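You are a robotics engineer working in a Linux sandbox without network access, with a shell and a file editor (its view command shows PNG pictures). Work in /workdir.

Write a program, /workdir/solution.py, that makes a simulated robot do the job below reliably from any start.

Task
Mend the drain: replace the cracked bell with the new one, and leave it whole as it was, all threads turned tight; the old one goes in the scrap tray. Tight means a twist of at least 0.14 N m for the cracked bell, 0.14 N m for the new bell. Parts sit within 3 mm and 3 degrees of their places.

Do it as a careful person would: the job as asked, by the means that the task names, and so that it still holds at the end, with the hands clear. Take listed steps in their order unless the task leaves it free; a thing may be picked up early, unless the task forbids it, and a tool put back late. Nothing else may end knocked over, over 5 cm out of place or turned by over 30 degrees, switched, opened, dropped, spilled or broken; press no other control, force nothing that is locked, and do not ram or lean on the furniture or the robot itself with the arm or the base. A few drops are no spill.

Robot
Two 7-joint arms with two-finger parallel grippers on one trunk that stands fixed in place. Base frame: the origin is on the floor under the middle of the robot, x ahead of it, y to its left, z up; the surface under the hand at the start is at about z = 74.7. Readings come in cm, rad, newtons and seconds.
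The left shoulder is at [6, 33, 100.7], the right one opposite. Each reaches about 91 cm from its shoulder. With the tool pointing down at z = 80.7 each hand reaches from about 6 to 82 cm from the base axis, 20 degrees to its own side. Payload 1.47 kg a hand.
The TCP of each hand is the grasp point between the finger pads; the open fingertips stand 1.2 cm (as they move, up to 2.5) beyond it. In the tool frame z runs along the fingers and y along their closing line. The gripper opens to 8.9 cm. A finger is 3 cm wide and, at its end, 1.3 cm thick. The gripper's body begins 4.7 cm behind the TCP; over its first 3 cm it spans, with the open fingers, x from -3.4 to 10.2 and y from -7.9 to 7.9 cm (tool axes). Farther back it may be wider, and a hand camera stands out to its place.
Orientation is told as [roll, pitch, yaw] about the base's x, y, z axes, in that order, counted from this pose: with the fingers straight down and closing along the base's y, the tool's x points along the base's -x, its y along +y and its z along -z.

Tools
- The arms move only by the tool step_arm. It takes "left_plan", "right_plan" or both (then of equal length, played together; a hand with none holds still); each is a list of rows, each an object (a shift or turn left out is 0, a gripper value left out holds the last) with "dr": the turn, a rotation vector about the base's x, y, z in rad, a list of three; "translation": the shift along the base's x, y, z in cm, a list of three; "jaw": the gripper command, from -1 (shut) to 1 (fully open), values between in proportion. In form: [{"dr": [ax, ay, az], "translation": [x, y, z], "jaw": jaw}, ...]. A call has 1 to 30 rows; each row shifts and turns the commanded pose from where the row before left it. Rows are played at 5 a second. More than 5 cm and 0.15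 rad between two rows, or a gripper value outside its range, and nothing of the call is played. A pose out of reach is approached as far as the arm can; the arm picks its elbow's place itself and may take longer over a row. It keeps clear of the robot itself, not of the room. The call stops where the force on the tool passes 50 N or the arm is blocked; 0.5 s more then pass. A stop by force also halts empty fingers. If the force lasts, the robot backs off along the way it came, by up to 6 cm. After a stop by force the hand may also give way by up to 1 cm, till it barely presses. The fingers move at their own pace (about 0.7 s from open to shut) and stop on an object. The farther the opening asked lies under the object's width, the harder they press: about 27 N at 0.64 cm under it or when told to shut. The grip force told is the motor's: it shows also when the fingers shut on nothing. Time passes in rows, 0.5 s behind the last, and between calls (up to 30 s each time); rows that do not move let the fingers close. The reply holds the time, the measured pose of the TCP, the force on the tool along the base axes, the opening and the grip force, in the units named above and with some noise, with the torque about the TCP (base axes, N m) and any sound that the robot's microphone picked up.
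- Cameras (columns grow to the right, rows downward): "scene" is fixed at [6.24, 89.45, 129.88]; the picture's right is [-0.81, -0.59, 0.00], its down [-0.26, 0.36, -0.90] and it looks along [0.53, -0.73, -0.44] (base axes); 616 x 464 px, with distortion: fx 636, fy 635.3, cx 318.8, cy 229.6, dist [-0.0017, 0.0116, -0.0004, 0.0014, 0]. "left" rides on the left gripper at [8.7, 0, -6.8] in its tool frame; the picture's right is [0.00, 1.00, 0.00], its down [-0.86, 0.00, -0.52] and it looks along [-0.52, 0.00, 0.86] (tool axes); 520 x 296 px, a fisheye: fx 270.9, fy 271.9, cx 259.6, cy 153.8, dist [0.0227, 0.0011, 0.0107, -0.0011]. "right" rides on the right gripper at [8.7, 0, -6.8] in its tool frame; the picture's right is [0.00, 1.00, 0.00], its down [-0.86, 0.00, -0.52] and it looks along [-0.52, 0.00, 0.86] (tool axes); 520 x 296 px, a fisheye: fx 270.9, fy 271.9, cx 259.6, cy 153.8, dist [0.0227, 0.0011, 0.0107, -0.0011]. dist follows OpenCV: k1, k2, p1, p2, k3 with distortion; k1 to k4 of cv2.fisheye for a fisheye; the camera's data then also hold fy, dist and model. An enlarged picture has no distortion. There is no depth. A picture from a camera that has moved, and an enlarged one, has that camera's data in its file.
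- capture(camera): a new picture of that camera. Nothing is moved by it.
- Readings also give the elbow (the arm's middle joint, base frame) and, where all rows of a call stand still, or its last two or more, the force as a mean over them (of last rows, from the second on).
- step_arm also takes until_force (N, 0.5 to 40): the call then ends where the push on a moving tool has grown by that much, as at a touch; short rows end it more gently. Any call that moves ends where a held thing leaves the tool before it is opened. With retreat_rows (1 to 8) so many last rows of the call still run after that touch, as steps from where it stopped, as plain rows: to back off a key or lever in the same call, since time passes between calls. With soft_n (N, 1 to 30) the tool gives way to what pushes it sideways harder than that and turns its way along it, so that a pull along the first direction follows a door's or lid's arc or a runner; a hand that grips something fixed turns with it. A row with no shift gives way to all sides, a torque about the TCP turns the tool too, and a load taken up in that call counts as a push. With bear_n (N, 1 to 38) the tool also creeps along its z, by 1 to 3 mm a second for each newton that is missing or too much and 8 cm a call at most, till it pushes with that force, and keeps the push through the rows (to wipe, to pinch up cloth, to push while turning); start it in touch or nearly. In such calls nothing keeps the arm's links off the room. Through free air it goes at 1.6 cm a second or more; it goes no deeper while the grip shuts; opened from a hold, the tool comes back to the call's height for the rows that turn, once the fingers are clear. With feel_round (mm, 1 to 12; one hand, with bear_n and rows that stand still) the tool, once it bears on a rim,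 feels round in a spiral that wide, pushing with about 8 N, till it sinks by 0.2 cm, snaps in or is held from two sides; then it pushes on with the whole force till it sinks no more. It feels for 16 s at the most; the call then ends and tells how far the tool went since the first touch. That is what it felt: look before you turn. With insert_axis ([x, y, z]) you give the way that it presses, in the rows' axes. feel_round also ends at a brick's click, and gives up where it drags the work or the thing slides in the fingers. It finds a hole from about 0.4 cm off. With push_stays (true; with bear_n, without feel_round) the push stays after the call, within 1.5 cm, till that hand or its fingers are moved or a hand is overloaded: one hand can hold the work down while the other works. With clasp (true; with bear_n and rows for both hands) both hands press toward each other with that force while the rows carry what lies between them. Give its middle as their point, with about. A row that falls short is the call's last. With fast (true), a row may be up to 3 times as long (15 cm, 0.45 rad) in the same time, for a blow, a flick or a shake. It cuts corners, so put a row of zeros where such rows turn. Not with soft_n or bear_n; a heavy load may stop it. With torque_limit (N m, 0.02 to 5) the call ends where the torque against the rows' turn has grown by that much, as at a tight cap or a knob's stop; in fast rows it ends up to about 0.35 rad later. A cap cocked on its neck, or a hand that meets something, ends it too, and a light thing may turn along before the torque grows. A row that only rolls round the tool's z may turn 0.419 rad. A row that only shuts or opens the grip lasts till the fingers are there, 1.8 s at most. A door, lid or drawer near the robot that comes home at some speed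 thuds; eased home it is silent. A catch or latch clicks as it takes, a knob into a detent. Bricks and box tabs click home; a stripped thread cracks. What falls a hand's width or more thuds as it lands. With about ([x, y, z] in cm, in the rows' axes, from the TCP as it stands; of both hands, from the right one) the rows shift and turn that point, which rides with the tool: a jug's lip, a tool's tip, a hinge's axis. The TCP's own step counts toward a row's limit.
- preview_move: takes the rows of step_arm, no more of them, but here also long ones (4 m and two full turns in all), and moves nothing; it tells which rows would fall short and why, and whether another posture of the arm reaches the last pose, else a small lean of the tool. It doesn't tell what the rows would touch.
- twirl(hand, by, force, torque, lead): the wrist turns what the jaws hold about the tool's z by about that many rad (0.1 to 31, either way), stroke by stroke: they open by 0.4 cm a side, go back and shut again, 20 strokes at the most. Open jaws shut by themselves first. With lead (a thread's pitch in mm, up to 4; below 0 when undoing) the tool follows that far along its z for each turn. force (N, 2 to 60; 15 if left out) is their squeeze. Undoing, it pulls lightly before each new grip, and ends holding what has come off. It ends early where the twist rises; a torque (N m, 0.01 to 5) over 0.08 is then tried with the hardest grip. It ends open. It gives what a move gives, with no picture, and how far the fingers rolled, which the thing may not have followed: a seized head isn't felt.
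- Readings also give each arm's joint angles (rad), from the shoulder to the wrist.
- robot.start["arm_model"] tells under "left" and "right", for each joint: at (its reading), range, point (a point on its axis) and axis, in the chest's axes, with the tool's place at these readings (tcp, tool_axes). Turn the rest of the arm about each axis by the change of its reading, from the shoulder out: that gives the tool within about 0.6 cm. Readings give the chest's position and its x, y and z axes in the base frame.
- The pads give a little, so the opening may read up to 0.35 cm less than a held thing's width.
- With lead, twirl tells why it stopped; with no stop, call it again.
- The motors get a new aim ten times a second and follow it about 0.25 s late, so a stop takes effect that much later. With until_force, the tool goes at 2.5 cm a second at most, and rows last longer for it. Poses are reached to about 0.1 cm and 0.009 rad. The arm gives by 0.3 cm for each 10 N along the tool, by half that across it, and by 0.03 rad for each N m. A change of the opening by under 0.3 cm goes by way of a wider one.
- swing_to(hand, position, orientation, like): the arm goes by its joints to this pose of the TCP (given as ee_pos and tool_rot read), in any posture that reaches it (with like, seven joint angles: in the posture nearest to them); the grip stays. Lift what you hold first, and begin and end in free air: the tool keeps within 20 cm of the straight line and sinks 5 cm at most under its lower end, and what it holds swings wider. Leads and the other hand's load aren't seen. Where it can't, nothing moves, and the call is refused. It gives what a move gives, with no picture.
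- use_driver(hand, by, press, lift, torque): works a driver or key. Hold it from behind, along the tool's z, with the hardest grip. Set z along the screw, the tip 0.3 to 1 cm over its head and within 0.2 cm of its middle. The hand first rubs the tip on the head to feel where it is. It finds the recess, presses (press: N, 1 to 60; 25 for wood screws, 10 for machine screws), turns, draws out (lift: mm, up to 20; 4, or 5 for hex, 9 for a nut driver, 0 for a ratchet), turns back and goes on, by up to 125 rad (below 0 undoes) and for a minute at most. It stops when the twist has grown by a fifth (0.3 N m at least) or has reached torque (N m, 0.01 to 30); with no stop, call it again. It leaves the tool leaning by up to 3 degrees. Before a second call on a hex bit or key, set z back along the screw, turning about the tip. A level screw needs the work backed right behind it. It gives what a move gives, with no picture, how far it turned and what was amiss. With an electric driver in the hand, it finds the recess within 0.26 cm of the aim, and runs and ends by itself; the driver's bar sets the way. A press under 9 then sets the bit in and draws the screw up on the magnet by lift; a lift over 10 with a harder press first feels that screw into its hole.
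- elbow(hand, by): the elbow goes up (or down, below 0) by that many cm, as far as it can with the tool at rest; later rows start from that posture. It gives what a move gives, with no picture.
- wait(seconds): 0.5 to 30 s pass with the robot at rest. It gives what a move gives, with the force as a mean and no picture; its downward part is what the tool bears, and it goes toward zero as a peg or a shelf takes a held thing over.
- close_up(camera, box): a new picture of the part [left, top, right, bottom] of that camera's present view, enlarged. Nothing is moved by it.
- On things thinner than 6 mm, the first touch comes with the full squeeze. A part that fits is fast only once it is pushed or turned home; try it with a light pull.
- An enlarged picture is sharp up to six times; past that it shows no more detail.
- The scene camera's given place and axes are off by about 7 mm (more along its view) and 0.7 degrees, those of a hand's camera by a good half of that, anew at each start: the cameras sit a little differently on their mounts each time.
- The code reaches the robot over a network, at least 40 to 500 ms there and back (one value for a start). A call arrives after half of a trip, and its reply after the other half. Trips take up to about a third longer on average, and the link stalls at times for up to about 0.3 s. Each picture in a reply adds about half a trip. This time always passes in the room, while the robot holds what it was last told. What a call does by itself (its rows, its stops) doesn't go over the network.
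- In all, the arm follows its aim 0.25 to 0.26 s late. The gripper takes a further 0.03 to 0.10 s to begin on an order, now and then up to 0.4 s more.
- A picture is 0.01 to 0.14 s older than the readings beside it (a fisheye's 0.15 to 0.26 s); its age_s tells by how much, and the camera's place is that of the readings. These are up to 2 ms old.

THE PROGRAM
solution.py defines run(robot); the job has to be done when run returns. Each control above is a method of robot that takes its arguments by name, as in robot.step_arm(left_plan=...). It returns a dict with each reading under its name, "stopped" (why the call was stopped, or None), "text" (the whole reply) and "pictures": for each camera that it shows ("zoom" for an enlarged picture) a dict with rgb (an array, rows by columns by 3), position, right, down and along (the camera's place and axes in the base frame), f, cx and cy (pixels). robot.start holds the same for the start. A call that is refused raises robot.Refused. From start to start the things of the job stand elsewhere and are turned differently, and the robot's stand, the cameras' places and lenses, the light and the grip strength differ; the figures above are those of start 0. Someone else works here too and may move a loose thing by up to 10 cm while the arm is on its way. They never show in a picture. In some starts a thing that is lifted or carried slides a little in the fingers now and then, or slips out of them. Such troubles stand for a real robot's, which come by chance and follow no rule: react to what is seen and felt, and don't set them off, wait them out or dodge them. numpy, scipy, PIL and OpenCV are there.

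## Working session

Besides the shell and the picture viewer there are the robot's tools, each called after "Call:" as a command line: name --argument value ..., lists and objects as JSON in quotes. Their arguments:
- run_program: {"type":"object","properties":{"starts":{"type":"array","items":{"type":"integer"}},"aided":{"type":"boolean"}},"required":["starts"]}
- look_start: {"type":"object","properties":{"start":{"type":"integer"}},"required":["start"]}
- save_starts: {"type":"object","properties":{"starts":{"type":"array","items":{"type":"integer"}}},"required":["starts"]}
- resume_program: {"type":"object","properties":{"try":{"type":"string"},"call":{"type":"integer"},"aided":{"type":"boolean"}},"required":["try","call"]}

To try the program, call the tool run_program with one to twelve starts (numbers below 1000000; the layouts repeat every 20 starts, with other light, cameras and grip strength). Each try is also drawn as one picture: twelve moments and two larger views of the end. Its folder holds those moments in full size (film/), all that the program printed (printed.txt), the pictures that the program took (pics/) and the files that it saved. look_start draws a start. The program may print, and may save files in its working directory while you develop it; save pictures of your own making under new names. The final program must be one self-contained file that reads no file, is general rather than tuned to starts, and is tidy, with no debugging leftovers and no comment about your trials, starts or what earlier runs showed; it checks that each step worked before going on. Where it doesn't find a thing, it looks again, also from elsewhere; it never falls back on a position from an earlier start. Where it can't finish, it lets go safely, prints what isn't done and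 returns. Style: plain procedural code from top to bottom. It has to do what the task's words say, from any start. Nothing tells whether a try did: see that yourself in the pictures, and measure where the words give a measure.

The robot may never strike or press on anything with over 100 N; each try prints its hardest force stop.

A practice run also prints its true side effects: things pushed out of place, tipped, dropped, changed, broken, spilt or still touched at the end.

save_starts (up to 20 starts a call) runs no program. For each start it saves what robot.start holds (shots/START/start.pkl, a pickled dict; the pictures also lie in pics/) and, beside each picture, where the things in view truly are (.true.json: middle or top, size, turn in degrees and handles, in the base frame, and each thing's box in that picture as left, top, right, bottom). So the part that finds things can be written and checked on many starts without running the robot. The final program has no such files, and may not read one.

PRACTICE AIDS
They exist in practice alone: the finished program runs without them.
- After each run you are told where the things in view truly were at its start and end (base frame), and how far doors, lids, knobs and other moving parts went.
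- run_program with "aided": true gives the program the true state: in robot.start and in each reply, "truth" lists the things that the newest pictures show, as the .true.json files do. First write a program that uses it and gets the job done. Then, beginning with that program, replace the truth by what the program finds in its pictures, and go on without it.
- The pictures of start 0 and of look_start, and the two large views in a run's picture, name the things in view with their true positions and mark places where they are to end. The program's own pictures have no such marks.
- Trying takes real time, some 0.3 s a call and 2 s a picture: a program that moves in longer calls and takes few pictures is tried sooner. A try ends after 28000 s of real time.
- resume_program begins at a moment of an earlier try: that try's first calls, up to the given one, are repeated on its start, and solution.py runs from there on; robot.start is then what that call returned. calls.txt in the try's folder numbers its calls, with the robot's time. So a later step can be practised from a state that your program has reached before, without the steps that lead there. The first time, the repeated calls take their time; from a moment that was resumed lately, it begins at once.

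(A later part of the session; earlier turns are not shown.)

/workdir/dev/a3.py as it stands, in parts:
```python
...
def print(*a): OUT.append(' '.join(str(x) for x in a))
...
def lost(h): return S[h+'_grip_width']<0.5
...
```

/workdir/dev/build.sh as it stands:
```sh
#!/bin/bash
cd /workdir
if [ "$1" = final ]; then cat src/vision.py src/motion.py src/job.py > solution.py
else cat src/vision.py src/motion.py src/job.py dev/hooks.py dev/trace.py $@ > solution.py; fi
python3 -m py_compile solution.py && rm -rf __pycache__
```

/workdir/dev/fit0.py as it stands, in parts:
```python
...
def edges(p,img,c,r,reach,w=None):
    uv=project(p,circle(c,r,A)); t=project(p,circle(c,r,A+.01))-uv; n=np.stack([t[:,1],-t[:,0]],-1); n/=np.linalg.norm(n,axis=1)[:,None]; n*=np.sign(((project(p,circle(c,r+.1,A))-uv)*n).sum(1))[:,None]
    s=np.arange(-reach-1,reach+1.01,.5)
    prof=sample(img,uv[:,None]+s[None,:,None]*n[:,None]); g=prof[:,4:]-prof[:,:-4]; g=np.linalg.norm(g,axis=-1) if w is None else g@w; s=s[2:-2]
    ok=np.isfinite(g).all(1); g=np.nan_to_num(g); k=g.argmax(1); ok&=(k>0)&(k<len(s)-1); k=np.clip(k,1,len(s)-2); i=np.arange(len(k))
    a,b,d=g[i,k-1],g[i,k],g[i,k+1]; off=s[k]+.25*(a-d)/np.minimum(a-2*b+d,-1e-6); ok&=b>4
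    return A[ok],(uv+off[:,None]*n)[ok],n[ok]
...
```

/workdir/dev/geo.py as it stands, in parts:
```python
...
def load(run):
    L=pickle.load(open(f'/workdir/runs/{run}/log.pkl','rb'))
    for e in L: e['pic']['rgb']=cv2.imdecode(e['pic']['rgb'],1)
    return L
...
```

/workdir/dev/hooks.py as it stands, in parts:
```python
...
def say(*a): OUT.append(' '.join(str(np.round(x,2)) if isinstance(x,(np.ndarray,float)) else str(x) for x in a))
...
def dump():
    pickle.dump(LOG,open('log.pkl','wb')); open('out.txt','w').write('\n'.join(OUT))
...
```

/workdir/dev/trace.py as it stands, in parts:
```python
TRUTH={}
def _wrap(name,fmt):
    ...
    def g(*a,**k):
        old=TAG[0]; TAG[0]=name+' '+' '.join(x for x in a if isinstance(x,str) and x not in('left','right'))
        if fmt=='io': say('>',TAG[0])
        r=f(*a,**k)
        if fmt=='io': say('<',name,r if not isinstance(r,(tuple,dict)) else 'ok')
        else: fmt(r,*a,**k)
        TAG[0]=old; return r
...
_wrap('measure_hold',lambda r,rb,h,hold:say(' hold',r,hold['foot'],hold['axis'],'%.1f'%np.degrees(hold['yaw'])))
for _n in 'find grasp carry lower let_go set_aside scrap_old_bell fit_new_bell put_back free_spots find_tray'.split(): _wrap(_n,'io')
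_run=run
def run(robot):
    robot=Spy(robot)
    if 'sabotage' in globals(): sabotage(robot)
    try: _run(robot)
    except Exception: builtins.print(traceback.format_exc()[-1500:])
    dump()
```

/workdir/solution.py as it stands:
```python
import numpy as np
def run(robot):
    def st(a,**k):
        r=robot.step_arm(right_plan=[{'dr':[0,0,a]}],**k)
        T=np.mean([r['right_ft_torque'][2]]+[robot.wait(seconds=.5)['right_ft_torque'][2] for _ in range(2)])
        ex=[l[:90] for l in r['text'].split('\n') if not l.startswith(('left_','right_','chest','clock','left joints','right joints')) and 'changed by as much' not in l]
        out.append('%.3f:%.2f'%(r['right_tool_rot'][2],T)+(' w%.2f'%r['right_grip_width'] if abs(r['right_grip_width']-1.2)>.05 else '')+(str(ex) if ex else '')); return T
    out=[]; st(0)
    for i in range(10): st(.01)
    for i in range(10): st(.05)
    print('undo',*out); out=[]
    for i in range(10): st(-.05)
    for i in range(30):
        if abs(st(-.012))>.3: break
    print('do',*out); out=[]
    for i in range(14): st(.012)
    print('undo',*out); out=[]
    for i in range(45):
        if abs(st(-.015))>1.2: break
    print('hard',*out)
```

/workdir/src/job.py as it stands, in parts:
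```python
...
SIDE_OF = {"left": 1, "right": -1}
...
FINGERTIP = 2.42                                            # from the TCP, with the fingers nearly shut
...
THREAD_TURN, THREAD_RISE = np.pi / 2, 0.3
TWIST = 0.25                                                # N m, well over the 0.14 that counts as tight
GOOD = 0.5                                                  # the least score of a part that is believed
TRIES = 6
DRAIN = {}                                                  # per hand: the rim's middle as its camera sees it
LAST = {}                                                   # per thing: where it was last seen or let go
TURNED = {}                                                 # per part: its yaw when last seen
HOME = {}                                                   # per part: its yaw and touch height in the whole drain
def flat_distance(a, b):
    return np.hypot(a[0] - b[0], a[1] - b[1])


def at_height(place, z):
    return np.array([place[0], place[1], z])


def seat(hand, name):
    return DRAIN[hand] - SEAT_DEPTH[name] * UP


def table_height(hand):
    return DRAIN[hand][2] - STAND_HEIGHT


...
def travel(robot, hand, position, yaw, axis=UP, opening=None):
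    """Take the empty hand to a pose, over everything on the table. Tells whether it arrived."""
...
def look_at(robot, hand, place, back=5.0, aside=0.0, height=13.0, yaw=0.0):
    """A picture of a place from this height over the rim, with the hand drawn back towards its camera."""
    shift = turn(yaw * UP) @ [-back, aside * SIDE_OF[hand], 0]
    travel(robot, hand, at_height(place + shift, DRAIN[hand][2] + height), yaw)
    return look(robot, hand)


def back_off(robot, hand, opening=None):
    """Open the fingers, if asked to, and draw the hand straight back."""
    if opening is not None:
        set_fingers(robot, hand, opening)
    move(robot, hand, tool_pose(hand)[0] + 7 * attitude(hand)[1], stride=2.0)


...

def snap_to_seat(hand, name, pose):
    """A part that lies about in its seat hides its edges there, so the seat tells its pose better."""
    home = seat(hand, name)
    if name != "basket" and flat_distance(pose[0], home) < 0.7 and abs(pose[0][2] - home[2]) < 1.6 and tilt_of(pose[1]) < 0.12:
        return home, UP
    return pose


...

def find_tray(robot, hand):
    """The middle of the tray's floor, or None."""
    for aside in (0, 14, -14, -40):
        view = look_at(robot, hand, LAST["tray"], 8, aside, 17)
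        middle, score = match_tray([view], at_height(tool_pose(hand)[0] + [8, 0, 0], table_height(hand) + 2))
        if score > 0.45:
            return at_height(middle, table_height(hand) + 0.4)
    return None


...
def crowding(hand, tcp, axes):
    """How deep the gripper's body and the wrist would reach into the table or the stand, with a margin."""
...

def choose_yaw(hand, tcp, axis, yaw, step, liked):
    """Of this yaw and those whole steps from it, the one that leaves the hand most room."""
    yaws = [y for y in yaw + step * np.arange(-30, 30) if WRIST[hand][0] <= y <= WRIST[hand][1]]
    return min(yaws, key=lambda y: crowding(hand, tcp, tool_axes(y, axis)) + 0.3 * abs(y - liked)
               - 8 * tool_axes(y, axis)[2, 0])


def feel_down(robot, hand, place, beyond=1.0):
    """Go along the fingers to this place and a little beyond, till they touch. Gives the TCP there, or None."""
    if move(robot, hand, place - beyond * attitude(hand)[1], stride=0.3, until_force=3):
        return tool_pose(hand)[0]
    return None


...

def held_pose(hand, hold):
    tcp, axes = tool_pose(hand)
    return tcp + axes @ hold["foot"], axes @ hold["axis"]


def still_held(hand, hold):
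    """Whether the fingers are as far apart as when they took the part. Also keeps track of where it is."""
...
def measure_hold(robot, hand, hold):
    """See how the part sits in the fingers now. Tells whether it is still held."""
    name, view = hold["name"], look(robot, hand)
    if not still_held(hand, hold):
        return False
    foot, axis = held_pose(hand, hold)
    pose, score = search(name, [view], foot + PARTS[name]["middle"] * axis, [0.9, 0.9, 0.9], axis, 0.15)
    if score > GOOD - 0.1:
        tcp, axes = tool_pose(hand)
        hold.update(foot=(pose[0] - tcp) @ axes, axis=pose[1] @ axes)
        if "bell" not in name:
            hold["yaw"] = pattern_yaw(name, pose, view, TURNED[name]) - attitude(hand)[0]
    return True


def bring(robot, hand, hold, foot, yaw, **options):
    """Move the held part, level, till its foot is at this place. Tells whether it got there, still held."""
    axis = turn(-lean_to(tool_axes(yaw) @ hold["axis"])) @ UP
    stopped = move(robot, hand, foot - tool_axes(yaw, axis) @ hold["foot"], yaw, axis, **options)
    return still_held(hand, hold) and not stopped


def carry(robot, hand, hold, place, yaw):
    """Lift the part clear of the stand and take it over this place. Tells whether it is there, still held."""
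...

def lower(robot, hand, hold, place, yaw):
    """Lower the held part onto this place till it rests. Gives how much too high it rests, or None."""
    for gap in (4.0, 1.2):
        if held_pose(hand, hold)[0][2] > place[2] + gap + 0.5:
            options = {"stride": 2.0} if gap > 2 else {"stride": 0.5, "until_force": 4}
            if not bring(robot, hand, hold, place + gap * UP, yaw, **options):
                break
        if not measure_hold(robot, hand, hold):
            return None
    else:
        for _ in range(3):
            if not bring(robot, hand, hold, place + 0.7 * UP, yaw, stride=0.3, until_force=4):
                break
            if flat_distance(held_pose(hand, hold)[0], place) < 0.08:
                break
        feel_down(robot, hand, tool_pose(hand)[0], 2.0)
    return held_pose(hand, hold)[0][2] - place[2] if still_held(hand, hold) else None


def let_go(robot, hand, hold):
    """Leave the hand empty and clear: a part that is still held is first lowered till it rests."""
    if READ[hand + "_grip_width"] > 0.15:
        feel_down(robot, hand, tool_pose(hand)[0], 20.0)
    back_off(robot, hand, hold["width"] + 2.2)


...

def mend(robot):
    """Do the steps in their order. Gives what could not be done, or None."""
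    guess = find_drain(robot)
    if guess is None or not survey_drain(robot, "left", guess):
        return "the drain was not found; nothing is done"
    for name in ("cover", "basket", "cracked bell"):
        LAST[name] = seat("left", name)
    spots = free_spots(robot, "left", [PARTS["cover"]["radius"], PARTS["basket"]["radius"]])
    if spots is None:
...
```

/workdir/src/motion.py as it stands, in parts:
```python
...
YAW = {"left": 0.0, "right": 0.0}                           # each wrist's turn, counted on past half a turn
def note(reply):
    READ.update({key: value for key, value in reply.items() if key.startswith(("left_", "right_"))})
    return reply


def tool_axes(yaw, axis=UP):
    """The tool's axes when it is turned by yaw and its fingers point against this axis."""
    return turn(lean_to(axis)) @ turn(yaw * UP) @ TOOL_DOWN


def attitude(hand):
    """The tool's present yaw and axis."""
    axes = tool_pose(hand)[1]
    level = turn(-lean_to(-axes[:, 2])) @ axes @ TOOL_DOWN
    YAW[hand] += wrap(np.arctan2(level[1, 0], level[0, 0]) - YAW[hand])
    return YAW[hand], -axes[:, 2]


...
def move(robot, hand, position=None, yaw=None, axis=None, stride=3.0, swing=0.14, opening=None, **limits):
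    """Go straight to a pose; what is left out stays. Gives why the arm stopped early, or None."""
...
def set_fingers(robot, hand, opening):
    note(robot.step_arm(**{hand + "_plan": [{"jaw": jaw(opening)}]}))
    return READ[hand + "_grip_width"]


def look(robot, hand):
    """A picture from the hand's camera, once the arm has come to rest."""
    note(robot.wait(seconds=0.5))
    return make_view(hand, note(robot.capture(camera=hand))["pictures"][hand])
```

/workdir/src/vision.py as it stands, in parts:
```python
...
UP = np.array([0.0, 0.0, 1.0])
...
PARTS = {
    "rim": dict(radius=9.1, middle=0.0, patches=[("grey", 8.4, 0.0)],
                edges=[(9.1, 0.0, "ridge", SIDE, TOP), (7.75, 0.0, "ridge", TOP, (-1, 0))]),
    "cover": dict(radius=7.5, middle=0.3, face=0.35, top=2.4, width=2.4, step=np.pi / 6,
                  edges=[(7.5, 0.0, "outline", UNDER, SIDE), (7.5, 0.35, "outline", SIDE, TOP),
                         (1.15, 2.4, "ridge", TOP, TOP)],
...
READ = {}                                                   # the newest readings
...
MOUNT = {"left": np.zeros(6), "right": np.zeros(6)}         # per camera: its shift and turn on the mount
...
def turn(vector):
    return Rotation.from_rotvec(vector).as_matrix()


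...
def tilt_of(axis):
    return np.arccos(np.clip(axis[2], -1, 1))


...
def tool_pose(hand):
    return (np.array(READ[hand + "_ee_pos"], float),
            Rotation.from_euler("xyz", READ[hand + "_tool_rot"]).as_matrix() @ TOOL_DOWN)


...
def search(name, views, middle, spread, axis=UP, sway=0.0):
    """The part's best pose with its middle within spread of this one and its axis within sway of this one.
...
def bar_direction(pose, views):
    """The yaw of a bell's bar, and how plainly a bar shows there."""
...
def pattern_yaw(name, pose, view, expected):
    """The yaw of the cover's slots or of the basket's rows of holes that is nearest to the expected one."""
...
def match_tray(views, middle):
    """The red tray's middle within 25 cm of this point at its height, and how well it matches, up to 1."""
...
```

```bash
cd /workdir/src; python3 - <<'E'
s=open('job.py').read()
def between(a,b,new):
    global s
    i=s.index(a); j=s.index(b,i) if b else len(s); s=s[:i]+new+s[j:]
s=s.replace('TWIST = 0.25 ','TWIST = 0.3  ')
between('def snap_to_seat','def find_tray','''def settled(hand, name, pose):
    """The pose without its noise: level if it is nearly so, and in the seat if that hides the part's edges."""
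    (foot, axis), home = pose, seat(hand, name)
    if name == "cover" and flat_distance(foot, home) < 0.7 and abs(foot[2] - home[2]) < 1.4 and tilt_of(axis) < 0.07:
        return home, UP
    return (foot, UP) if tilt_of(axis) < 0.04 else pose


def find(robot, hand, name, unsure):
    """The part's pose and the pictures that show it, or None. If unsure, it may lie in any pose."""
    near, lift = LAST[name], PARTS[name]["middle"]
    table, top = table_height(hand), DRAIN[hand][2] + 5
    views = [look_at(robot, hand, near)]
    if not unsure:
        if flat_distance(near, DRAIN[hand]) < 2:
            pose, score = search(name, views, seat(hand, name) + lift * UP, [1.0, 1.0, 1.0])
        else:
            pose, score = search(name, views, at_height(near, table + lift), [18, 18, 0.5])
        if score > GOOD:
            return settled(hand, name, pose), views
    for back, aside, yaw in ((11, 9, 0), (2, -8, 0), (4, 0, np.pi), (8, 24, 0), (8, -24, 0)):
        views = views[-2:] + [look_at(robot, hand, near, back, aside, 18, yaw * SIDE_OF[hand])]
        pose, score = search(name, views, at_height(near, table + lift), [30, 36, 0.5])
        other, other_score = search(name, views, at_height(near, (table + top) / 2), [24, 30, (top - table) / 2], sway=np.pi)
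        if other_score > score + 0.03:
            pose, score = other, other_score
        if score > GOOD:
            return settled(hand, name, pose), views
    return None


''')
between('def feel_down','def held_pose','''def feel(robot, hand, shift):
    """Go slowly by this shift till something is touched. Gives the TCP there, or None."""
    if move(robot, hand, tool_pose(hand)[0] + shift, stride=0.3, until_force=3):
        return tool_pose(hand)[0]
    return None


def in_socket(hand, name, pose):
    return "bell" in name and np.linalg.norm(pose[0] - seat(hand, name)) < 1 and tilt_of(pose[1]) < 0.15


def grip_handle(robot, hand, name, pose, views):
    """Take the part by its handle, checking on the way that it is still there. Gives the hold, or None."""
    part = PARTS[name]
    opening, reach = part["width"] + 2.2, part["face"] + FINGERTIP
    liked = (0.6 if hand == "left" else -2.9) if in_socket(hand, name, pose) else SIDE_OF[hand] * 1.0
    for gap, least, drift in ((6.0, 0.4, 1.2), (1.3, 0.3, 0.5)):
        foot, axis = pose
        if "bell" in name:
            TURNED[name] = bar_direction(pose, views)[0]
            liked = yaw = choose_yaw(hand, foot + reach * axis, axis, TURNED[name], np.pi, liked)
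        else:
            yaw = choose_yaw(hand, foot + reach * axis, axis, 0.0, np.pi / 6, 0.0)
        if not travel(robot, hand, foot + (reach + gap) * axis, yaw, axis, opening):
            return None
        views = [look(robot, hand)]
        pose, score = search(name, views, foot + part["middle"] * axis, [1.0] * 3, axis, 0.15)
        pose = settled(hand, name, pose)
        if score < least or np.linalg.norm(pose[0] - foot) > drift:
            back_off(robot, hand)
            return None
        if "bell" not in name:
            TURNED[name] = pattern_yaw(name, pose, views[0], TURNED.get(name, 0.0))

    foot, axis = pose
    level = tilt_of(axis) < 0.1                             # a leaning part is not pressed, lest it slide
    move(robot, hand, foot + (reach + 1.1) * axis, axis=axis, stride=1.0)
    touch = feel(robot, hand, -(2.1 if level else 0.8) * axis)
    if touch is None and level or touch is not None and (touch - foot) @ axis > reach + 0.8:
        back_off(robot, hand)
        return None
    if touch is not None:
        move(robot, hand, touch + 0.25 * axis)
        foot = foot + ((touch - foot) @ axis - reach) * axis
        HOME.setdefault(name, {"yaw": TURNED[name], "touch": touch[2]})
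    if abs(set_fingers(robot, hand, 0) - part["width"]) > 0.4:
        back_off(robot, hand, opening)
        return None
    tcp, axes = tool_pose(hand)
    return {"name": name, "by_handle": True, "width": READ[hand + "_grip_width"], "foot": (foot - tcp) @ axes * [1, 0, 1],
            "axis": axis @ axes, "yaw": TURNED[name] - attitude(hand)[0]}


def grip_body(robot, hand, name, pose):
    """Take a tumbled bell from above, across its width. Gives the hold, or None.

    The hold's "tip" tells how far a turn of the hand, camera upward, can bring the bell towards upright.
    """
    for gap in (8.0, 0.0):
        foot, axis = pose
        tcp = foot + PARTS[name]["middle"] * axis + 0.4 * UP
        facing = np.arctan2(-axis[1], -axis[0])             # the yaw that puts the camera on the bar's side
        yaw = min((choose_yaw(hand, tcp, UP, facing + half, 2 * np.pi, YAW[hand], None) for half in (0, np.pi)),
                  key=lambda y: np.inf if y is None else crowding(hand, tcp, tool_axes(y)) - np.cos(y - facing))
        if not travel(robot, hand, tcp + max(gap, 5) * UP, yaw, UP, 8.9):
            return None
        if gap:
            pose, score = search(name, [look(robot, hand)], tcp - 0.4 * UP, [1.0] * 3, axis, 0.25)
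            if score < 0.35:
                return None
    move(robot, hand, tcp, stride=0.4, until_force=4)
    if tool_pose(hand)[0][2] > tcp[2] + 2 or abs(set_fingers(robot, hand, 0) - 2 * PARTS[name]["radius"]) > 0.7:
        back_off(robot, hand, 8.9)
        return None
    tilt = tilt_of(axis)
    tip = 0.0 if np.cos(yaw - facing) < 0 else tilt - np.pi / 2 if tilt > 1.9 else tilt
    return {"name": name, "by_handle": False, "width": READ[hand + "_grip_width"], "foot": np.array([0, 0, 4.2]),
            "axis": -UP, "yaw": 0.0, "tip": min(tip, 1.15)}


def unscrew(robot, hand):
    """Undo the held bell and draw it off its thread. Tells whether it came free."""
    move(robot, hand, tool_pose(hand)[0] + THREAD_RISE * UP, YAW[hand] + THREAD_TURN + 0.12, swing=0.1, torque_limit=0.7)
    return not move(robot, hand, tool_pose(hand)[0] + 1.5 * UP, stride=0.4, until_force=6)


def take(robot, hand, name, pose, views):
    """Grip the part as it lies, and free it if it is a bell on the thread. Gives the hold, or None."""
    if "bell" in name and tilt_of(pose[1]) > 1.1:
        return grip_body(robot, hand, name, pose)
    hold = grip_handle(robot, hand, name, pose, views) if tilt_of(pose[1]) < 1.6 else None
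    if hold is not None and in_socket(hand, name, pose) and not unscrew(robot, hand):
        let_go(robot, hand, hold)
        return None
    return hold


''')
s=s.replace('''def choose_yaw(hand, tcp, axis, yaw, step, liked):
    """Of this yaw and those whole steps from it, the one that leaves the hand most room."""''','''def choose_yaw(hand, tcp, axis, yaw, step, liked, default=0.0):
    """Of this yaw and those whole steps from it, the one that leaves the hand most room."""''').replace("               - 8 * tool_axes(y, axis)[2, 0])","               - 8 * tool_axes(y, axis)[2, 0], default=default)")
s=s.replace('''    name, view = hold["name"], look(robot, hand)
    if not still_held(hand, hold):
        return False
''','''    name, view = hold["name"], look(robot, hand)
    if not still_held(hand, hold) or not hold["by_handle"]:
        return still_held(hand, hold)
''')
s=s.replace("        feel_down(robot, hand, tool_pose(hand)[0], 2.0)\n","        feel(robot, hand, -3.0 * UP)\n")
between('def let_go','def mend','''def let_go(robot, hand, hold, resting=True):
    """Leave the hand empty and clear. A part that is held and not yet resting is first lowered till it does."""
    if not resting and READ[hand + "_grip_width"] > 0.15:
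        feel(robot, hand, -20 * UP)
    back_off(robot, hand, hold["width"] + 2.2)


def put_down(robot, hand, hold, place, yaw):
    """Carry the part to this place and leave it there. Tells whether it arrived in the hand."""
    arrived = carry(robot, hand, hold, place, yaw) and lower(robot, hand, hold, place, yaw) is not None
    let_go(robot, hand, hold, arrived)
    return arrived


# ---------------------------------------------------------------- the steps

def set_aside(robot, hand, name, spot):
    """Take the cover or the basket out and lay it on the table."""
    unsure = False
    for _ in range(TRIES):
        found, unsure = find(robot, hand, name, unsure), True
        if found is None:
            continue
        LAST[name], axis = found[0]
        if (flat_distance(LAST[name], DRAIN[hand]) > 10 + PARTS[name]["radius"] and LAST[name][2] < table_height(hand) + 2
                and tilt_of(axis) < 0.25):
            return True
        hold = take(robot, hand, name, *found)
        if hold is not None:
            unsure = not put_down(robot, hand, hold, spot, 0.0)
    return False


def scrap_old_bell(robot, hand):
    """Unscrew the cracked bell and lay it in the tray."""
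    name, unsure = "cracked bell", False
    level = table_height(hand) + 2
    for _ in range(TRIES):
        found, unsure = find(robot, hand, name, unsure), True
        if found is None:
            continue
        LAST[name] = found[0][0] + PARTS[name]["middle"] * found[0][1]
        middle, score = match_tray(found[1], at_height(LAST[name], level))
        if score > 0.25 and flat_distance(LAST[name], middle) < 4.5 and LAST[name][2] < level + 2.6:
            return True
        hold = take(robot, hand, name, *found)
        if hold is None:
            continue
        if not carry(robot, hand, hold, LAST["tray"] - [7, 0, 0], 0.0):
            let_go(robot, hand, hold, False)
            continue
        middle, score = match_tray([look(robot, hand)], at_height(LAST["tray"], level))
        if score > 0.25:
            LAST["tray"] = at_height(middle, LAST["tray"][2])
        arrived = (bring(robot, hand, hold, at_height(LAST["tray"], DRAIN[hand][2] + 2), 0.0)
                   and lower(robot, hand, hold, LAST["tray"], 0.0) is not None)
        let_go(robot, hand, hold, arrived)
        unsure = not (arrived and hold["by_handle"])
    return False


def twist(robot, hand):
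    """The wrist's torque about the vertical, as a mean of a few readings."""
    return np.mean([note(robot.wait(seconds=0.5))[hand + "_ft_torque"][2] for _ in range(2)])


def tighten(robot, hand, hold):
    """Press the held bell on and turn it to its stop. Tells whether it went down its thread and holds the twist."""
    start, top, idle = YAW[hand], tool_pose(hand)[0][2], twist(robot, hand)
    about = (held_pose(hand, hold)[0] - tool_pose(hand)[0]).tolist()
    if not move(robot, hand, yaw=start - THREAD_TURN - 1.2, swing=0.07, bear_n=4, torque_limit=TWIST, about=about):
        return False
    for _ in range(12):
        move(robot, hand, yaw=YAW[hand] - 0.01)
        if twist(robot, hand) - idle > TWIST:
            move(robot, hand, yaw=YAW[hand] + 0.005)
            return start - YAW[hand] > THREAD_TURN - 0.15 and top - tool_pose(hand)[0][2] > THREAD_RISE / 3
    return False


def tip_towards_upright(robot, hand, hold):
    """Lay a tumbled bell on bare table, tipped as far towards upright as the hand can."""
    spot, yaw = LAST["bare table"], SIDE_OF[hand] * np.pi / 2
    arrived = carry(robot, hand, hold, spot, yaw)
    hold["axis"] = turn([0, -hold["tip"], 0]) @ -UP
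    hold["foot"] = -4.0 * hold["axis"]
    arrived = arrived and bring(robot, hand, hold, spot + 10 * UP, yaw) and lower(robot, hand, hold, spot, yaw) is not None
    let_go(robot, hand, hold, arrived)


def fit_new_bell(robot, hand):
    """Set the new bell on the thread and turn it tight."""
    name, unsure = "new bell", False
    home = seat(hand, name)
    start = choose_yaw(hand, home + 6 * UP, UP, HOME["cracked bell"]["yaw"] + THREAD_TURN, np.pi, 0.0)
    for _ in range(2 * TRIES):
        found, unsure = find(robot, hand, name, unsure), True
        if found is None:
            continue
        LAST[name] = found[0][0]
        LAST.setdefault("bare table", at_height(LAST[name], table_height(hand)))
        hold = take(robot, hand, name, *found)
        if hold is None:
            continue
        if not hold["by_handle"]:
            tip_towards_upright(robot, hand, hold)
            continue
        excess = lower(robot, hand, hold, home + THREAD_RISE * UP, start) if carry(robot, hand, hold, home, start) else None
        tight = excess is not None and excess < 0.6 and tighten(robot, hand, hold)
        let_go(robot, hand, hold, excess is not None)
        if tight:
            pose, score = search(name, [look(robot, hand)], home + PARTS[name]["middle"] * UP, [1.0] * 3, UP, 0.15)
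            if score > 0.4 and flat_distance(pose[0], home) < 0.3 and abs(pose[0][2] - home[2]) < 0.4:
                return True
    return False


def put_back(robot, hand, name):
    """Lay the basket or the cover in its seat, turned as it was."""
    unsure, was = False, HOME[name]
    home = at_height(DRAIN[hand], was["touch"] - FINGERTIP - PARTS[name]["face"])
    for _ in range(TRIES):
        found, unsure = find(robot, hand, name, unsure), True
        if found is None:
            continue
        LAST[name] = found[0][0]
        hold = take(robot, hand, name, *found)
        if hold is None:
            continue
        if not carry(robot, hand, hold, home, was["yaw"] - hold["yaw"]) or lower(robot, hand, hold, home, None) is None:
            let_go(robot, hand, hold, False)
            continue
        set_fingers(robot, hand, hold["width"] + 2.2)
        touch = feel(robot, hand, -1.8 * UP)
        back_off(robot, hand)
        view = look(robot, hand)
        pose, score = search(name, [view], home + PARTS[name]["middle"] * UP, [0.6, 0.6, 0.6])
        pose = settled(hand, name, pose)
        TURNED[name] = pattern_yaw(name, pose, view, TURNED[name])
        if (touch is not None and abs(touch[2] - was["touch"]) < 0.15 and score > 0.4
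                and flat_distance(pose[0], home) < 0.18 and abs(TURNED[name] - was["yaw"]) < np.radians(2)):
            return True
        unsure = score < 0.4
    return False


''')
between('def lower','def let_go','''def lower(robot, hand, hold, place, yaw):
    """Lower the held part onto this place till it rests. Gives how much too high it rests, or None if it is lost.

    Without a yaw for the hand, the part is turned as it was in the whole drain.
    """
    for gap in (4.0, 1.2, 0.7, 0.7, 0.7):
        turned = HOME[hold["name"]]["yaw"] - hold["yaw"] if yaw is None else yaw
        foot = held_pose(hand, hold)[0]
        if foot[2] > place[2] + gap + 0.3 or gap < 1 and flat_distance(foot, place) > 0.08:
            options = {"stride": 2.0} if gap > 2 else {"stride": 0.5, "until_force": 4}
            if not bring(robot, hand, hold, place + gap * UP, turned, **options):
                break
        if gap > 1 and not measure_hold(robot, hand, hold):
            return None
    else:
        feel(robot, hand, -3.0 * UP)
    return held_pose(hand, hold)[0][2] - place[2] if still_held(hand, hold) else None


''')
open('job.py','w').write(s)
E
cd ../dev; python3 - <<'E'
s=open('trace.py').read()
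s=s.replace("'find grasp carry","'find grip_handle grip_body unscrew tighten tip_towards_upright carry")
s=s.replace("        if fmt=='io': say('>',TAG[0])\n","""        if fmt=='io': say('>',TAG[0])
        if name in STEPS: SNAP[TAG[0].strip()]=(a[0].n,copy.deepcopy({k:globals()[k] for k in 'TONE MOUNT YAW DRAIN LAST TURNED HOME'.split()}),name,a[1:])
""").replace("TRUTH={}","import copy\nSNAP={};STEPS='set_aside scrap_old_bell fit_new_bell put_back'.split()")
s=s.replace("    dump()","    dump(); pickle.dump(SNAP,open('snap.pkl','wb'))")
s=s.replace("    try: _run(robot)","""    try:
        if 'RESUME' in globals():
            n,state,name,args=pickle.loads(RESUME); note(robot.start); robot.n=n
            for k in state: globals()[k].update(state[k])
            builtins.print('step:',globals()[name](robot,*args))
        else: _run(robot)""")
open('trace.py','w').write(s)
E
cat > sum.py <<'E'
import sys,re,glob,pickle,numpy as np
for d in sorted(glob.glob('/workdir/runs/'+sys.argv[1]+'*')):
    t=open(d+'/out.txt').read().split('\n'); ev=[]
    for l in t:
        if l.startswith('> ') and l.split()[1] in('set_aside','scrap_old_bell','fit_new_bell','put_back'): ev.append('|'+l.split()[-1][:5])
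        m=re.match(r'< (\w+) (.*)',l)
        if m:
            k,v=m.groups()
            if v in('None','False') and k not in('let_go','tip_towards_upright'): ev.append(k+'=X')
            elif k in('grip_handle','grip_body'): ev.append(k[5])
            elif k=='lower': ev.append(v)
    L=pickle.load(open(d+'/log.pkl','rb')); last={}
    for e in L:
        for x in e['truth']: last[x['name']]=x
    print(d.split('/')[-1],open(d+'/printed.txt').read().strip()[-60:],' '.join(ev))
    if last:
        c0=[x for e in L for x in e['truth'] if 'cover' in x['name']][0]['centre']
        print('     ',*[f"{n.split()[-1 if 'bell' not in n else 0]} {np.round(np.array(last[n]['centre'])-[c0[0],c0[1],0],1)} y{last[n]['yaw']:.0f} t{last[n]['tilt']}" for n in('slotted drain cover','strainer basket','new bell') if n in last], 'old-tray',np.round(np.array(last['cracked bell']['centre'])-last['scrap tray']['centre'],1) if 'cracked bell' in last and 'scrap tray' in last else '')
E
./build.sh
```

```text
(no output)
```

Call:
run_program --starts '[2,3,4,5,6,10]' --aided true

```text
start 2: the program ran to its end; ended at 419 s after 248 calls; force stops 0; side effects: none; picture: runs/015_start2/film.png
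truly, at the start (base frame, cm): strainer basket middle [45.0, 10.0, 85.2], turned -90.0 degrees; slotted drain cover middle [45.0, 10.0, 87.9], turned -90.0 degrees; new bell middle [41.0, -15.7, 77.1], turned 151.0 degrees; trap scrap top [63.6, -8.8, 75.1], turned -57.0 degrees; brass finial middle [41.0, -38.5, 75.7], turned 90.0 degrees; brass finial middle [47.5, -38.5, 75.7], turned 90.0 degrees; brass finial middle [34.5, -38.5, 75.7], turned 90.0 degrees; scrap tray middle [63.6, -8.8, 76.2], turned -57.0 degrees; brass finial middle [54.0, -38.5, 75.7], turned 90.0 degrees; round bean tin middle [40.0, 46.0, 75.8], turned -90.0 degrees; leaflet middle [70.4, 33.5, 88.0], turned -92.0 degrees; square wooden plate middle [38.5, -51.5, 76.6], turned -90.0 degrees; shelf rest middle [46.5, -51.5, 75.4], turned -90.0 degrees
truly, at the end (base frame, cm): strainer basket middle [45.0, 10.1, 85.2], turned -88.0 degrees; slotted drain cover middle [45.1, 10.0, 87.9], turned -90.0 degrees; cracked bell middle [63.5, -8.9, 77.5], turned 0.0 degrees; trap scrap top [63.6, -8.8, 75.1], turned -57.0 degrees; brass finial middle [34.5, -38.5, 75.7], turned 90.0 degrees; brass finial middle [41.0, -38.5, 75.7], turned 90.0 degrees; brass finial middle [47.5, -38.5, 75.7], turned 90.0 degrees; brass finial middle [54.0, -38.5, 75.7], turned 90.0 degrees; scrap tray middle [63.6, -8.8, 76.2], turned -57.0 degrees; square wooden plate middle [38.5, -51.5, 76.6], turned -90.0 degrees; leaflet middle [70.4, 33.5, 88.0], turned -92.0 degrees; shelf rest middle [46.5, -51.5, 75.4], turned -90.0 degrees; square wooden plate middle [54.5, -51.5, 76.6], turned -90.0 degrees
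truly, parts that move: green gift box right inner wall turns from 90 (shut) to 0 (open) degrees: 0 at the start, 0 to 0 on the way, 0 at the end; green gift box right wall top turns from 90 (shut) to 0 (open) degrees: 0 at the start, 0 to 0 on the way, 0 at the end; green gift box right back ear turns from 90 (shut) to 0 (open) degrees: 0 at the start, 0 to 0 on the way, 0 at the end; green gift box right outer wall turns from 90 (shut) to 0 (open) degrees: -0 at the start, -0 to -0 on the way, -0 at the end; green gift box right lid wing turns from 90 (shut) to 0 (open) degrees: 0 at the start, 0 to 0 on the way, 0 at the end; green gift box right front ear turns from 90 (shut) to 0 (open) degrees: -0 at the start, -0 to -0 on the way, -0 at the end; green gift box front wall turns from 90 (shut) to 0 (open) degrees: 0 at the start, 0 to 0 on the way, 0 at the end
The drain is mended.

start 3: the program ran to its end; ended at 403 s after 283 calls; force stops 0; side effects: none; picture: runs/015_start3/film.png
truly, at the start (base frame, cm): strainer basket middle [40.0, 10.0, 85.2], turned -90.0 degrees; slotted drain cover middle [40.0, 10.0, 87.9], turned -90.0 degrees; new bell middle [29.9, -6.9, 77.1], turned 37.0 degrees; trap scrap top [47.9, -11.4, 75.1], turned -71.0 degrees; leaflet middle [61.0, 24.5, 88.0], turned -85.0 degrees; scrap tray middle [47.9, -11.4, 76.2], turned -71.0 degrees; brass finial middle [42.5, -38.5, 75.7], turned 90.0 degrees; brass finial middle [49.0, -38.5, 75.7], turned 90.0 degrees; brass finial middle [36.0, -38.5, 75.7], turned 90.0 degrees; brass finial middle [29.5, -38.5, 75.7], turned 90.0 degrees; round bean tin middle [35.0, 46.0, 75.8], turned -90.0 degrees; square wooden plate middle [49.5, -51.5, 76.6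], turned -90.0 degrees; shelf rest middle [41.5, -51.5, 75.4], turned -90.0 degrees
truly, at the end (base frame, cm): strainer basket middle [40.0, 10.0, 85.2], turned -90.0 degrees; slotted drain cover middle [40.1, 10.0, 87.9], turned -90.0 degrees; cracked bell middle [47.7, -11.4, 77.5], turned 0.0 degrees; trap scrap top [47.9, -11.4, 75.1], turned -71.0 degrees; leaflet middle [61.0, 24.5, 88.0], turned -85.0 degrees; brass finial middle [29.5, -38.5, 75.7], turned 90.0 degrees; brass finial middle [36.0, -38.5, 75.7], turned 90.0 degrees; brass finial middle [42.5, -38.5, 75.7], turned 90.0 degrees; scrap tray middle [47.9, -11.4, 76.2], turned -71.0 degrees; brass finial middle [49.0, -38.5, 75.7], turned 90.0 degrees; square wooden plate middle [33.5, -51.5, 76.6], turned -90.0 degrees; shelf rest middle [41.5, -51.5, 75.4], turned -90.0 degrees; square wooden plate middle [49.5, -51.5, 76.6], turned -90.0 degrees
truly, parts that move: green gift box right inner wall turns from 90 (shut) to 0 (open) degrees: 0 at the start, 0 to 0 on the way, 0 at the end; green gift box right wall top turns from 90 (shut) to 0 (open) degrees: 0 at the start, 0 to 0 on the way, 0 at the end; green gift box right outer wall turns from 90 (shut) to 0 (open) degrees: -0 at the start, -0 to -0 on the way, -0 at the end; green gift box right back ear turns from 90 (shut) to 0 (open) degrees: 0 at the start, 0 to 0 on the way, 0 at the end; green gift box right lid wing turns from 90 (shut) to 0 (open) degrees: 0 at the start, 0 to 0 on the way, 0 at the end; green gift box right front ear turns from 90 (shut) to 0 (open) degrees: -0 at the start, -0 to -0 on the way, -0 at the end
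The drain is mended.

start 4: the program ran to its end; ended at 372 s after 255 calls; force stops 0; side effects: none; picture: runs/015_start4/film.png
truly, at the start (base frame, cm): strainer basket middle [40.0, 10.0, 85.2], turned -90.0 degrees; slotted drain cover middle [40.0, 10.0, 87.9], turned -90.0 degrees; new bell middle [28.0, -8.0, 77.1], turned -172.0 degrees; trap scrap top [53.9, -13.4, 75.1], turned -127.0 degrees; scrap tray middle [53.9, -13.4, 76.2], turned -127.0 degrees; brass finial middle [42.5, -38.5, 75.7], turned 90.0 degrees; brass finial middle [49.0, -38.5, 75.7], turned 90.0 degrees; brass finial middle [36.0, -38.5, 75.7], turned 90.0 degrees; brass finial middle [29.5, -38.5, 75.7], turned 90.0 degrees; leaflet middle [62.2, 30.4, 88.0], turned -89.0 degrees
truly, at the end (base frame, cm): strainer basket middle [40.1, 9.9, 85.2], turned -90.0 degrees; slotted drain cover middle [40.0, 10.0, 87.9], turned -90.0 degrees; cracked bell middle [54.0, -12.8, 77.5], turned 0.0 degrees; trap scrap top [53.9, -13.4, 75.1], turned -127.0 degrees; brass finial middle [29.5, -38.5, 75.7], turned 90.0 degrees; brass finial middle [36.0, -38.5, 75.7], turned 90.0 degrees; brass finial middle [42.5, -38.5, 75.7], turned 90.0 degrees; leaflet middle [62.2, 30.4, 88.0], turned -89.0 degrees; brass finial middle [49.0, -38.5, 75.7], turned 90.0 degrees; scrap tray middle [53.9, -13.4, 76.2], turned -127.0 degrees; square wooden plate middle [33.5, -51.5, 76.6], turned -90.0 degrees; shelf rest middle [41.5, -51.5, 75.4], turned -90.0 degrees; square wooden plate middle [49.5, -51.5, 76.6], turned -90.0 degrees
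truly, parts that move: green gift box right inner wall turns from 90 (shut) to 0 (open) degrees: 0 at the start, 0 to 0 on the way, 0 at the end; green gift box right wall top turns from 90 (shut) to 0 (open) degrees: 0 at the start, 0 to 0 on the way, 0 at the end; green gift box right outer wall turns from 90 (shut) to 0 (open) degrees: -0 at the start, -0 to -0 on the way, -0 at the end; green gift box right back ear turns from 90 (shut) to 0 (open) degrees: 0 at the start, 0 to 0 on the way, 0 at the end; green gift box right lid wing turns from 90 (shut) to 0 (open) degrees: 0 at the start, 0 to 0 on the way, 0 at the end; green gift box right front ear turns from 90 (shut) to 0 (open) degrees: -0 at the start, -0 to -0 on the way, -0 at the end
The drain is mended.

start 5: the program ran to its end; ended at 477 s after 276 calls; force stops 0; side effects: none; picture: runs/015_start5/film.png
truly, at the start (base frame, cm): strainer basket middle [40.0, 10.0, 85.2], turned -90.0 degrees; slotted drain cover middle [40.0, 10.0, 87.9], turned -90.0 degrees; new bell middle [29.0, -11.1, 77.1], turned -47.0 degrees; trap scrap top [48.7, -14.1, 75.1], turned -98.0 degrees; leaflet middle [62.7, 26.0, 88.0], turned -79.0 degrees; scrap tray middle [48.7, -14.1, 76.2], turned -98.0 degrees; round bean tin middle [35.0, 46.0, 75.8], turned -90.0 degrees; brass finial middle [36.0, -38.5, 75.7], turned 90.0 degrees
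truly, at the end (base frame, cm): strainer basket middle [40.1, 9.9, 85.2], turned -90.0 degrees; slotted drain cover middle [40.1, 10.0, 87.9], turned -91.0 degrees; cracked bell middle [48.4, -14.1, 77.5], turned 0.0 degrees; trap scrap top [48.7, -14.1, 75.1], turned -98.0 degrees; brass finial middle [29.5, -38.5, 75.7], turned 90.0 degrees; brass finial middle [36.0, -38.5, 75.7], turned 90.0 degrees; brass finial middle [42.5, -38.5, 75.7], turned 90.0 degrees; leaflet middle [62.7, 26.0, 88.0], turned -79.0 degrees; scrap tray middle [48.7, -14.1, 76.2], turned -98.0 degrees; brass finial middle [49.0, -38.5, 75.7], turned 90.0 degrees; square wooden plate middle [33.5, -51.5, 76.6], turned -90.0 degrees; shelf rest middle [41.5, -51.5, 75.4], turned -90.0 degrees; square wooden plate middle [49.5, -51.5, 76.6], turned -90.0 degrees
truly, parts that move: green gift box right inner wall turns from 90 (shut) to 0 (open) degrees: 0 at the start, 0 to 0 on the way, 0 at the end; green gift box right wall top turns from 90 (shut) to 0 (open) degrees: 0 at the start, 0 to 0 on the way, 0 at the end; green gift box right outer wall turns from 90 (shut) to 0 (open) degrees: -0 at the start, -0 to -0 on the way, -0 at the end; green gift box right back ear turns from 90 (shut) to 0 (open) degrees: 0 at the start, 0 to 0 on the way, 0 at the end; green gift box right lid wing turns from 90 (shut) to 0 (open) degrees: 0 at the start, 0 to 0 on the way, 0 at the end; green gift box right front ear turns from 90 (shut) to 0 (open) degrees: -0 at the start, -0 to -0 on the way, -0 at the end; green gift box back wall turns from 90 (shut) to 0 (open) degrees: -0 at the start, -0 to -0 on the way, -0 at the end
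The drain is mended.

start 6: the program ran to its end; ended at 376 s after 252 calls; force stops 0; side effects: none; picture: runs/015_start6/film.png
truly, at the start (base frame, cm): strainer basket middle [45.0, 5.0, 85.2], turned -90.0 degrees; slotted drain cover middle [45.0, 5.0, 87.9], turned -90.0 degrees; new bell middle [37.1, -17.8, 77.1], turned -153.0 degrees; trap scrap top [54.9, -18.8, 75.1], turned -71.0 degrees; leaflet middle [68.3, 20.3, 88.0], turned -87.0 degrees; round bean tin middle [40.0, 41.0, 75.8], turned -90.0 degrees; scrap tray middle [54.9, -18.8, 76.2], turned -71.0 degrees
truly, at the end (base frame, cm): strainer basket middle [45.0, 5.0, 85.2], turned -90.0 degrees; slotted drain cover middle [45.0, 4.9, 87.9], turned -90.0 degrees; cracked bell middle [55.1, -19.6, 77.5], turned 0.0 degrees; trap scrap top [55.0, -18.8, 75.1], turned -71.0 degrees; brass finial middle [34.5, -43.5, 75.7], turned 90.0 degrees; brass finial middle [41.0, -43.5, 75.7], turned 90.0 degrees; brass finial middle [47.5, -43.5, 75.7], turned 90.0 degrees; leaflet middle [68.3, 20.3, 88.0], turned -87.0 degrees; scrap tray middle [55.0, -18.8, 76.2], turned -71.0 degrees; brass finial middle [54.0, -43.5, 75.7], turned 90.0 degrees; square wooden plate middle [38.5, -56.5, 76.6], turned -90.0 degrees; shelf rest middle [46.5, -56.5, 75.4], turned -90.0 degrees; square wooden plate middle [54.5, -56.5, 76.6], turned -90.0 degrees
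truly, parts that move: green gift box right inner wall turns from 90 (shut) to 0 (open) degrees: 0 at the start, 0 to 0 on the way, 0 at the end; green gift box right wall top turns from 90 (shut) to 0 (open) degrees: 0 at the start, 0 to 0 on the way, 0 at the end; green gift box right outer wall turns from 90 (shut) to 0 (open) degrees: -0 at the start, -0 to -0 on the way, -0 at the end; green gift box right back ear turns from 90 (shut) to 0 (open) degrees: 0 at the start, 0 to 0 on the way, 0 at the end; green gift box right lid wing turns from 90 (shut) to 0 (open) degrees: 0 at the start, 0 to 0 on the way, 0 at the end; green gift box right front ear turns from 90 (shut) to 0 (open) degrees: -0 at the start, -0 to -0 on the way, -0 at the end; green gift box back wall turns from 90 (shut) to 0 (open) degrees: -0 at the start, -0 to -0 on the way, -0 at the end
The drain is mended.

start 10: the program ran to its end; ended at 338 s after 253 calls; force stops 0; side effects: none; picture: runs/015_start10/film.png
truly, at the start (base frame, cm): strainer basket middle [45.0, 15.0, 85.2], turned -90.0 degrees; slotted drain cover middle [45.0, 15.0, 87.9], turned -90.0 degrees; new bell middle [33.1, -6.0, 77.1], turned -135.0 degrees; trap scrap top [50.5, -8.9, 75.1], turned 3.0 degrees; scrap tray middle [50.5, -8.9, 76.2], turned 3.0 degrees; brass finial middle [41.0, -33.5, 75.7], turned 90.0 degrees; brass finial middle [34.5, -33.5, 75.7], turned 90.0 degrees; brass finial middle [47.5, -33.5, 75.7], turned 90.0 degrees; leaflet middle [69.5, 36.0, 88.0], turned -97.0 degrees; round bean tin middle [40.0, 51.0, 75.8], turned -90.0 degrees; brass finial middle [54.0, -33.5, 75.7], turned 90.0 degrees
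truly, at the end (base frame, cm): strainer basket middle [45.1, 15.0, 85.2], turned -90.0 degrees; slotted drain cover middle [45.1, 15.1, 87.9], turned -90.0 degrees; cracked bell middle [51.3, -8.8, 77.5], turned 0.0 degrees; trap scrap top [50.5, -8.9, 75.1], turned 3.0 degrees; brass finial middle [34.5, -33.5, 75.7], turned 90.0 degrees; brass finial middle [41.0, -33.5, 75.7], turned 90.0 degrees; scrap tray middle [50.5, -8.9, 76.2], turned 3.0 degrees; brass finial middle [47.5, -33.5, 75.7], turned 90.0 degrees; brass finial middle [54.0, -33.5, 75.7], turned 90.0 degrees; leaflet middle [69.5, 36.0, 88.0], turned -97.0 degrees; square wooden plate middle [38.5, -46.5, 76.6], turned -90.0 degrees; shelf rest middle [46.5, -46.5, 75.4], turned -90.0 degrees; square wooden plate middle [54.5, -46.5, 76.6], turned -90.0 degrees
truly, parts that move: green gift box right inner wall turns from 90 (shut) to 0 (open) degrees: 0 at the start, 0 to 0 on the way, 0 at the end; green gift box right wall top turns from 90 (shut) to 0 (open) degrees: 0 at the start, 0 to 0 on the way, 0 at the end; green gift box right back ear turns from 90 (shut) to 0 (open) degrees: 0 at the start, 0 to 0 on the way, 0 at the end; green gift box right outer wall turns from 90 (shut) to 0 (open) degrees: -0 at the start, -0 to -0 on the way, -0 at the end; green gift box right lid wing turns from 90 (shut) to 0 (open) degrees: 0 at the start, 0 to 0 on the way, 0 at the end; green gift box right front ear turns from 90 (shut) to 0 (open) degrees: -0 at the start, -0 to -0 on the way, -0 at the end; green gift box lid turns from 90 (shut) to 0 (open) degrees: -0 at the start, -0 to -0 on the way, -0 at the end
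The drain is mended.
```

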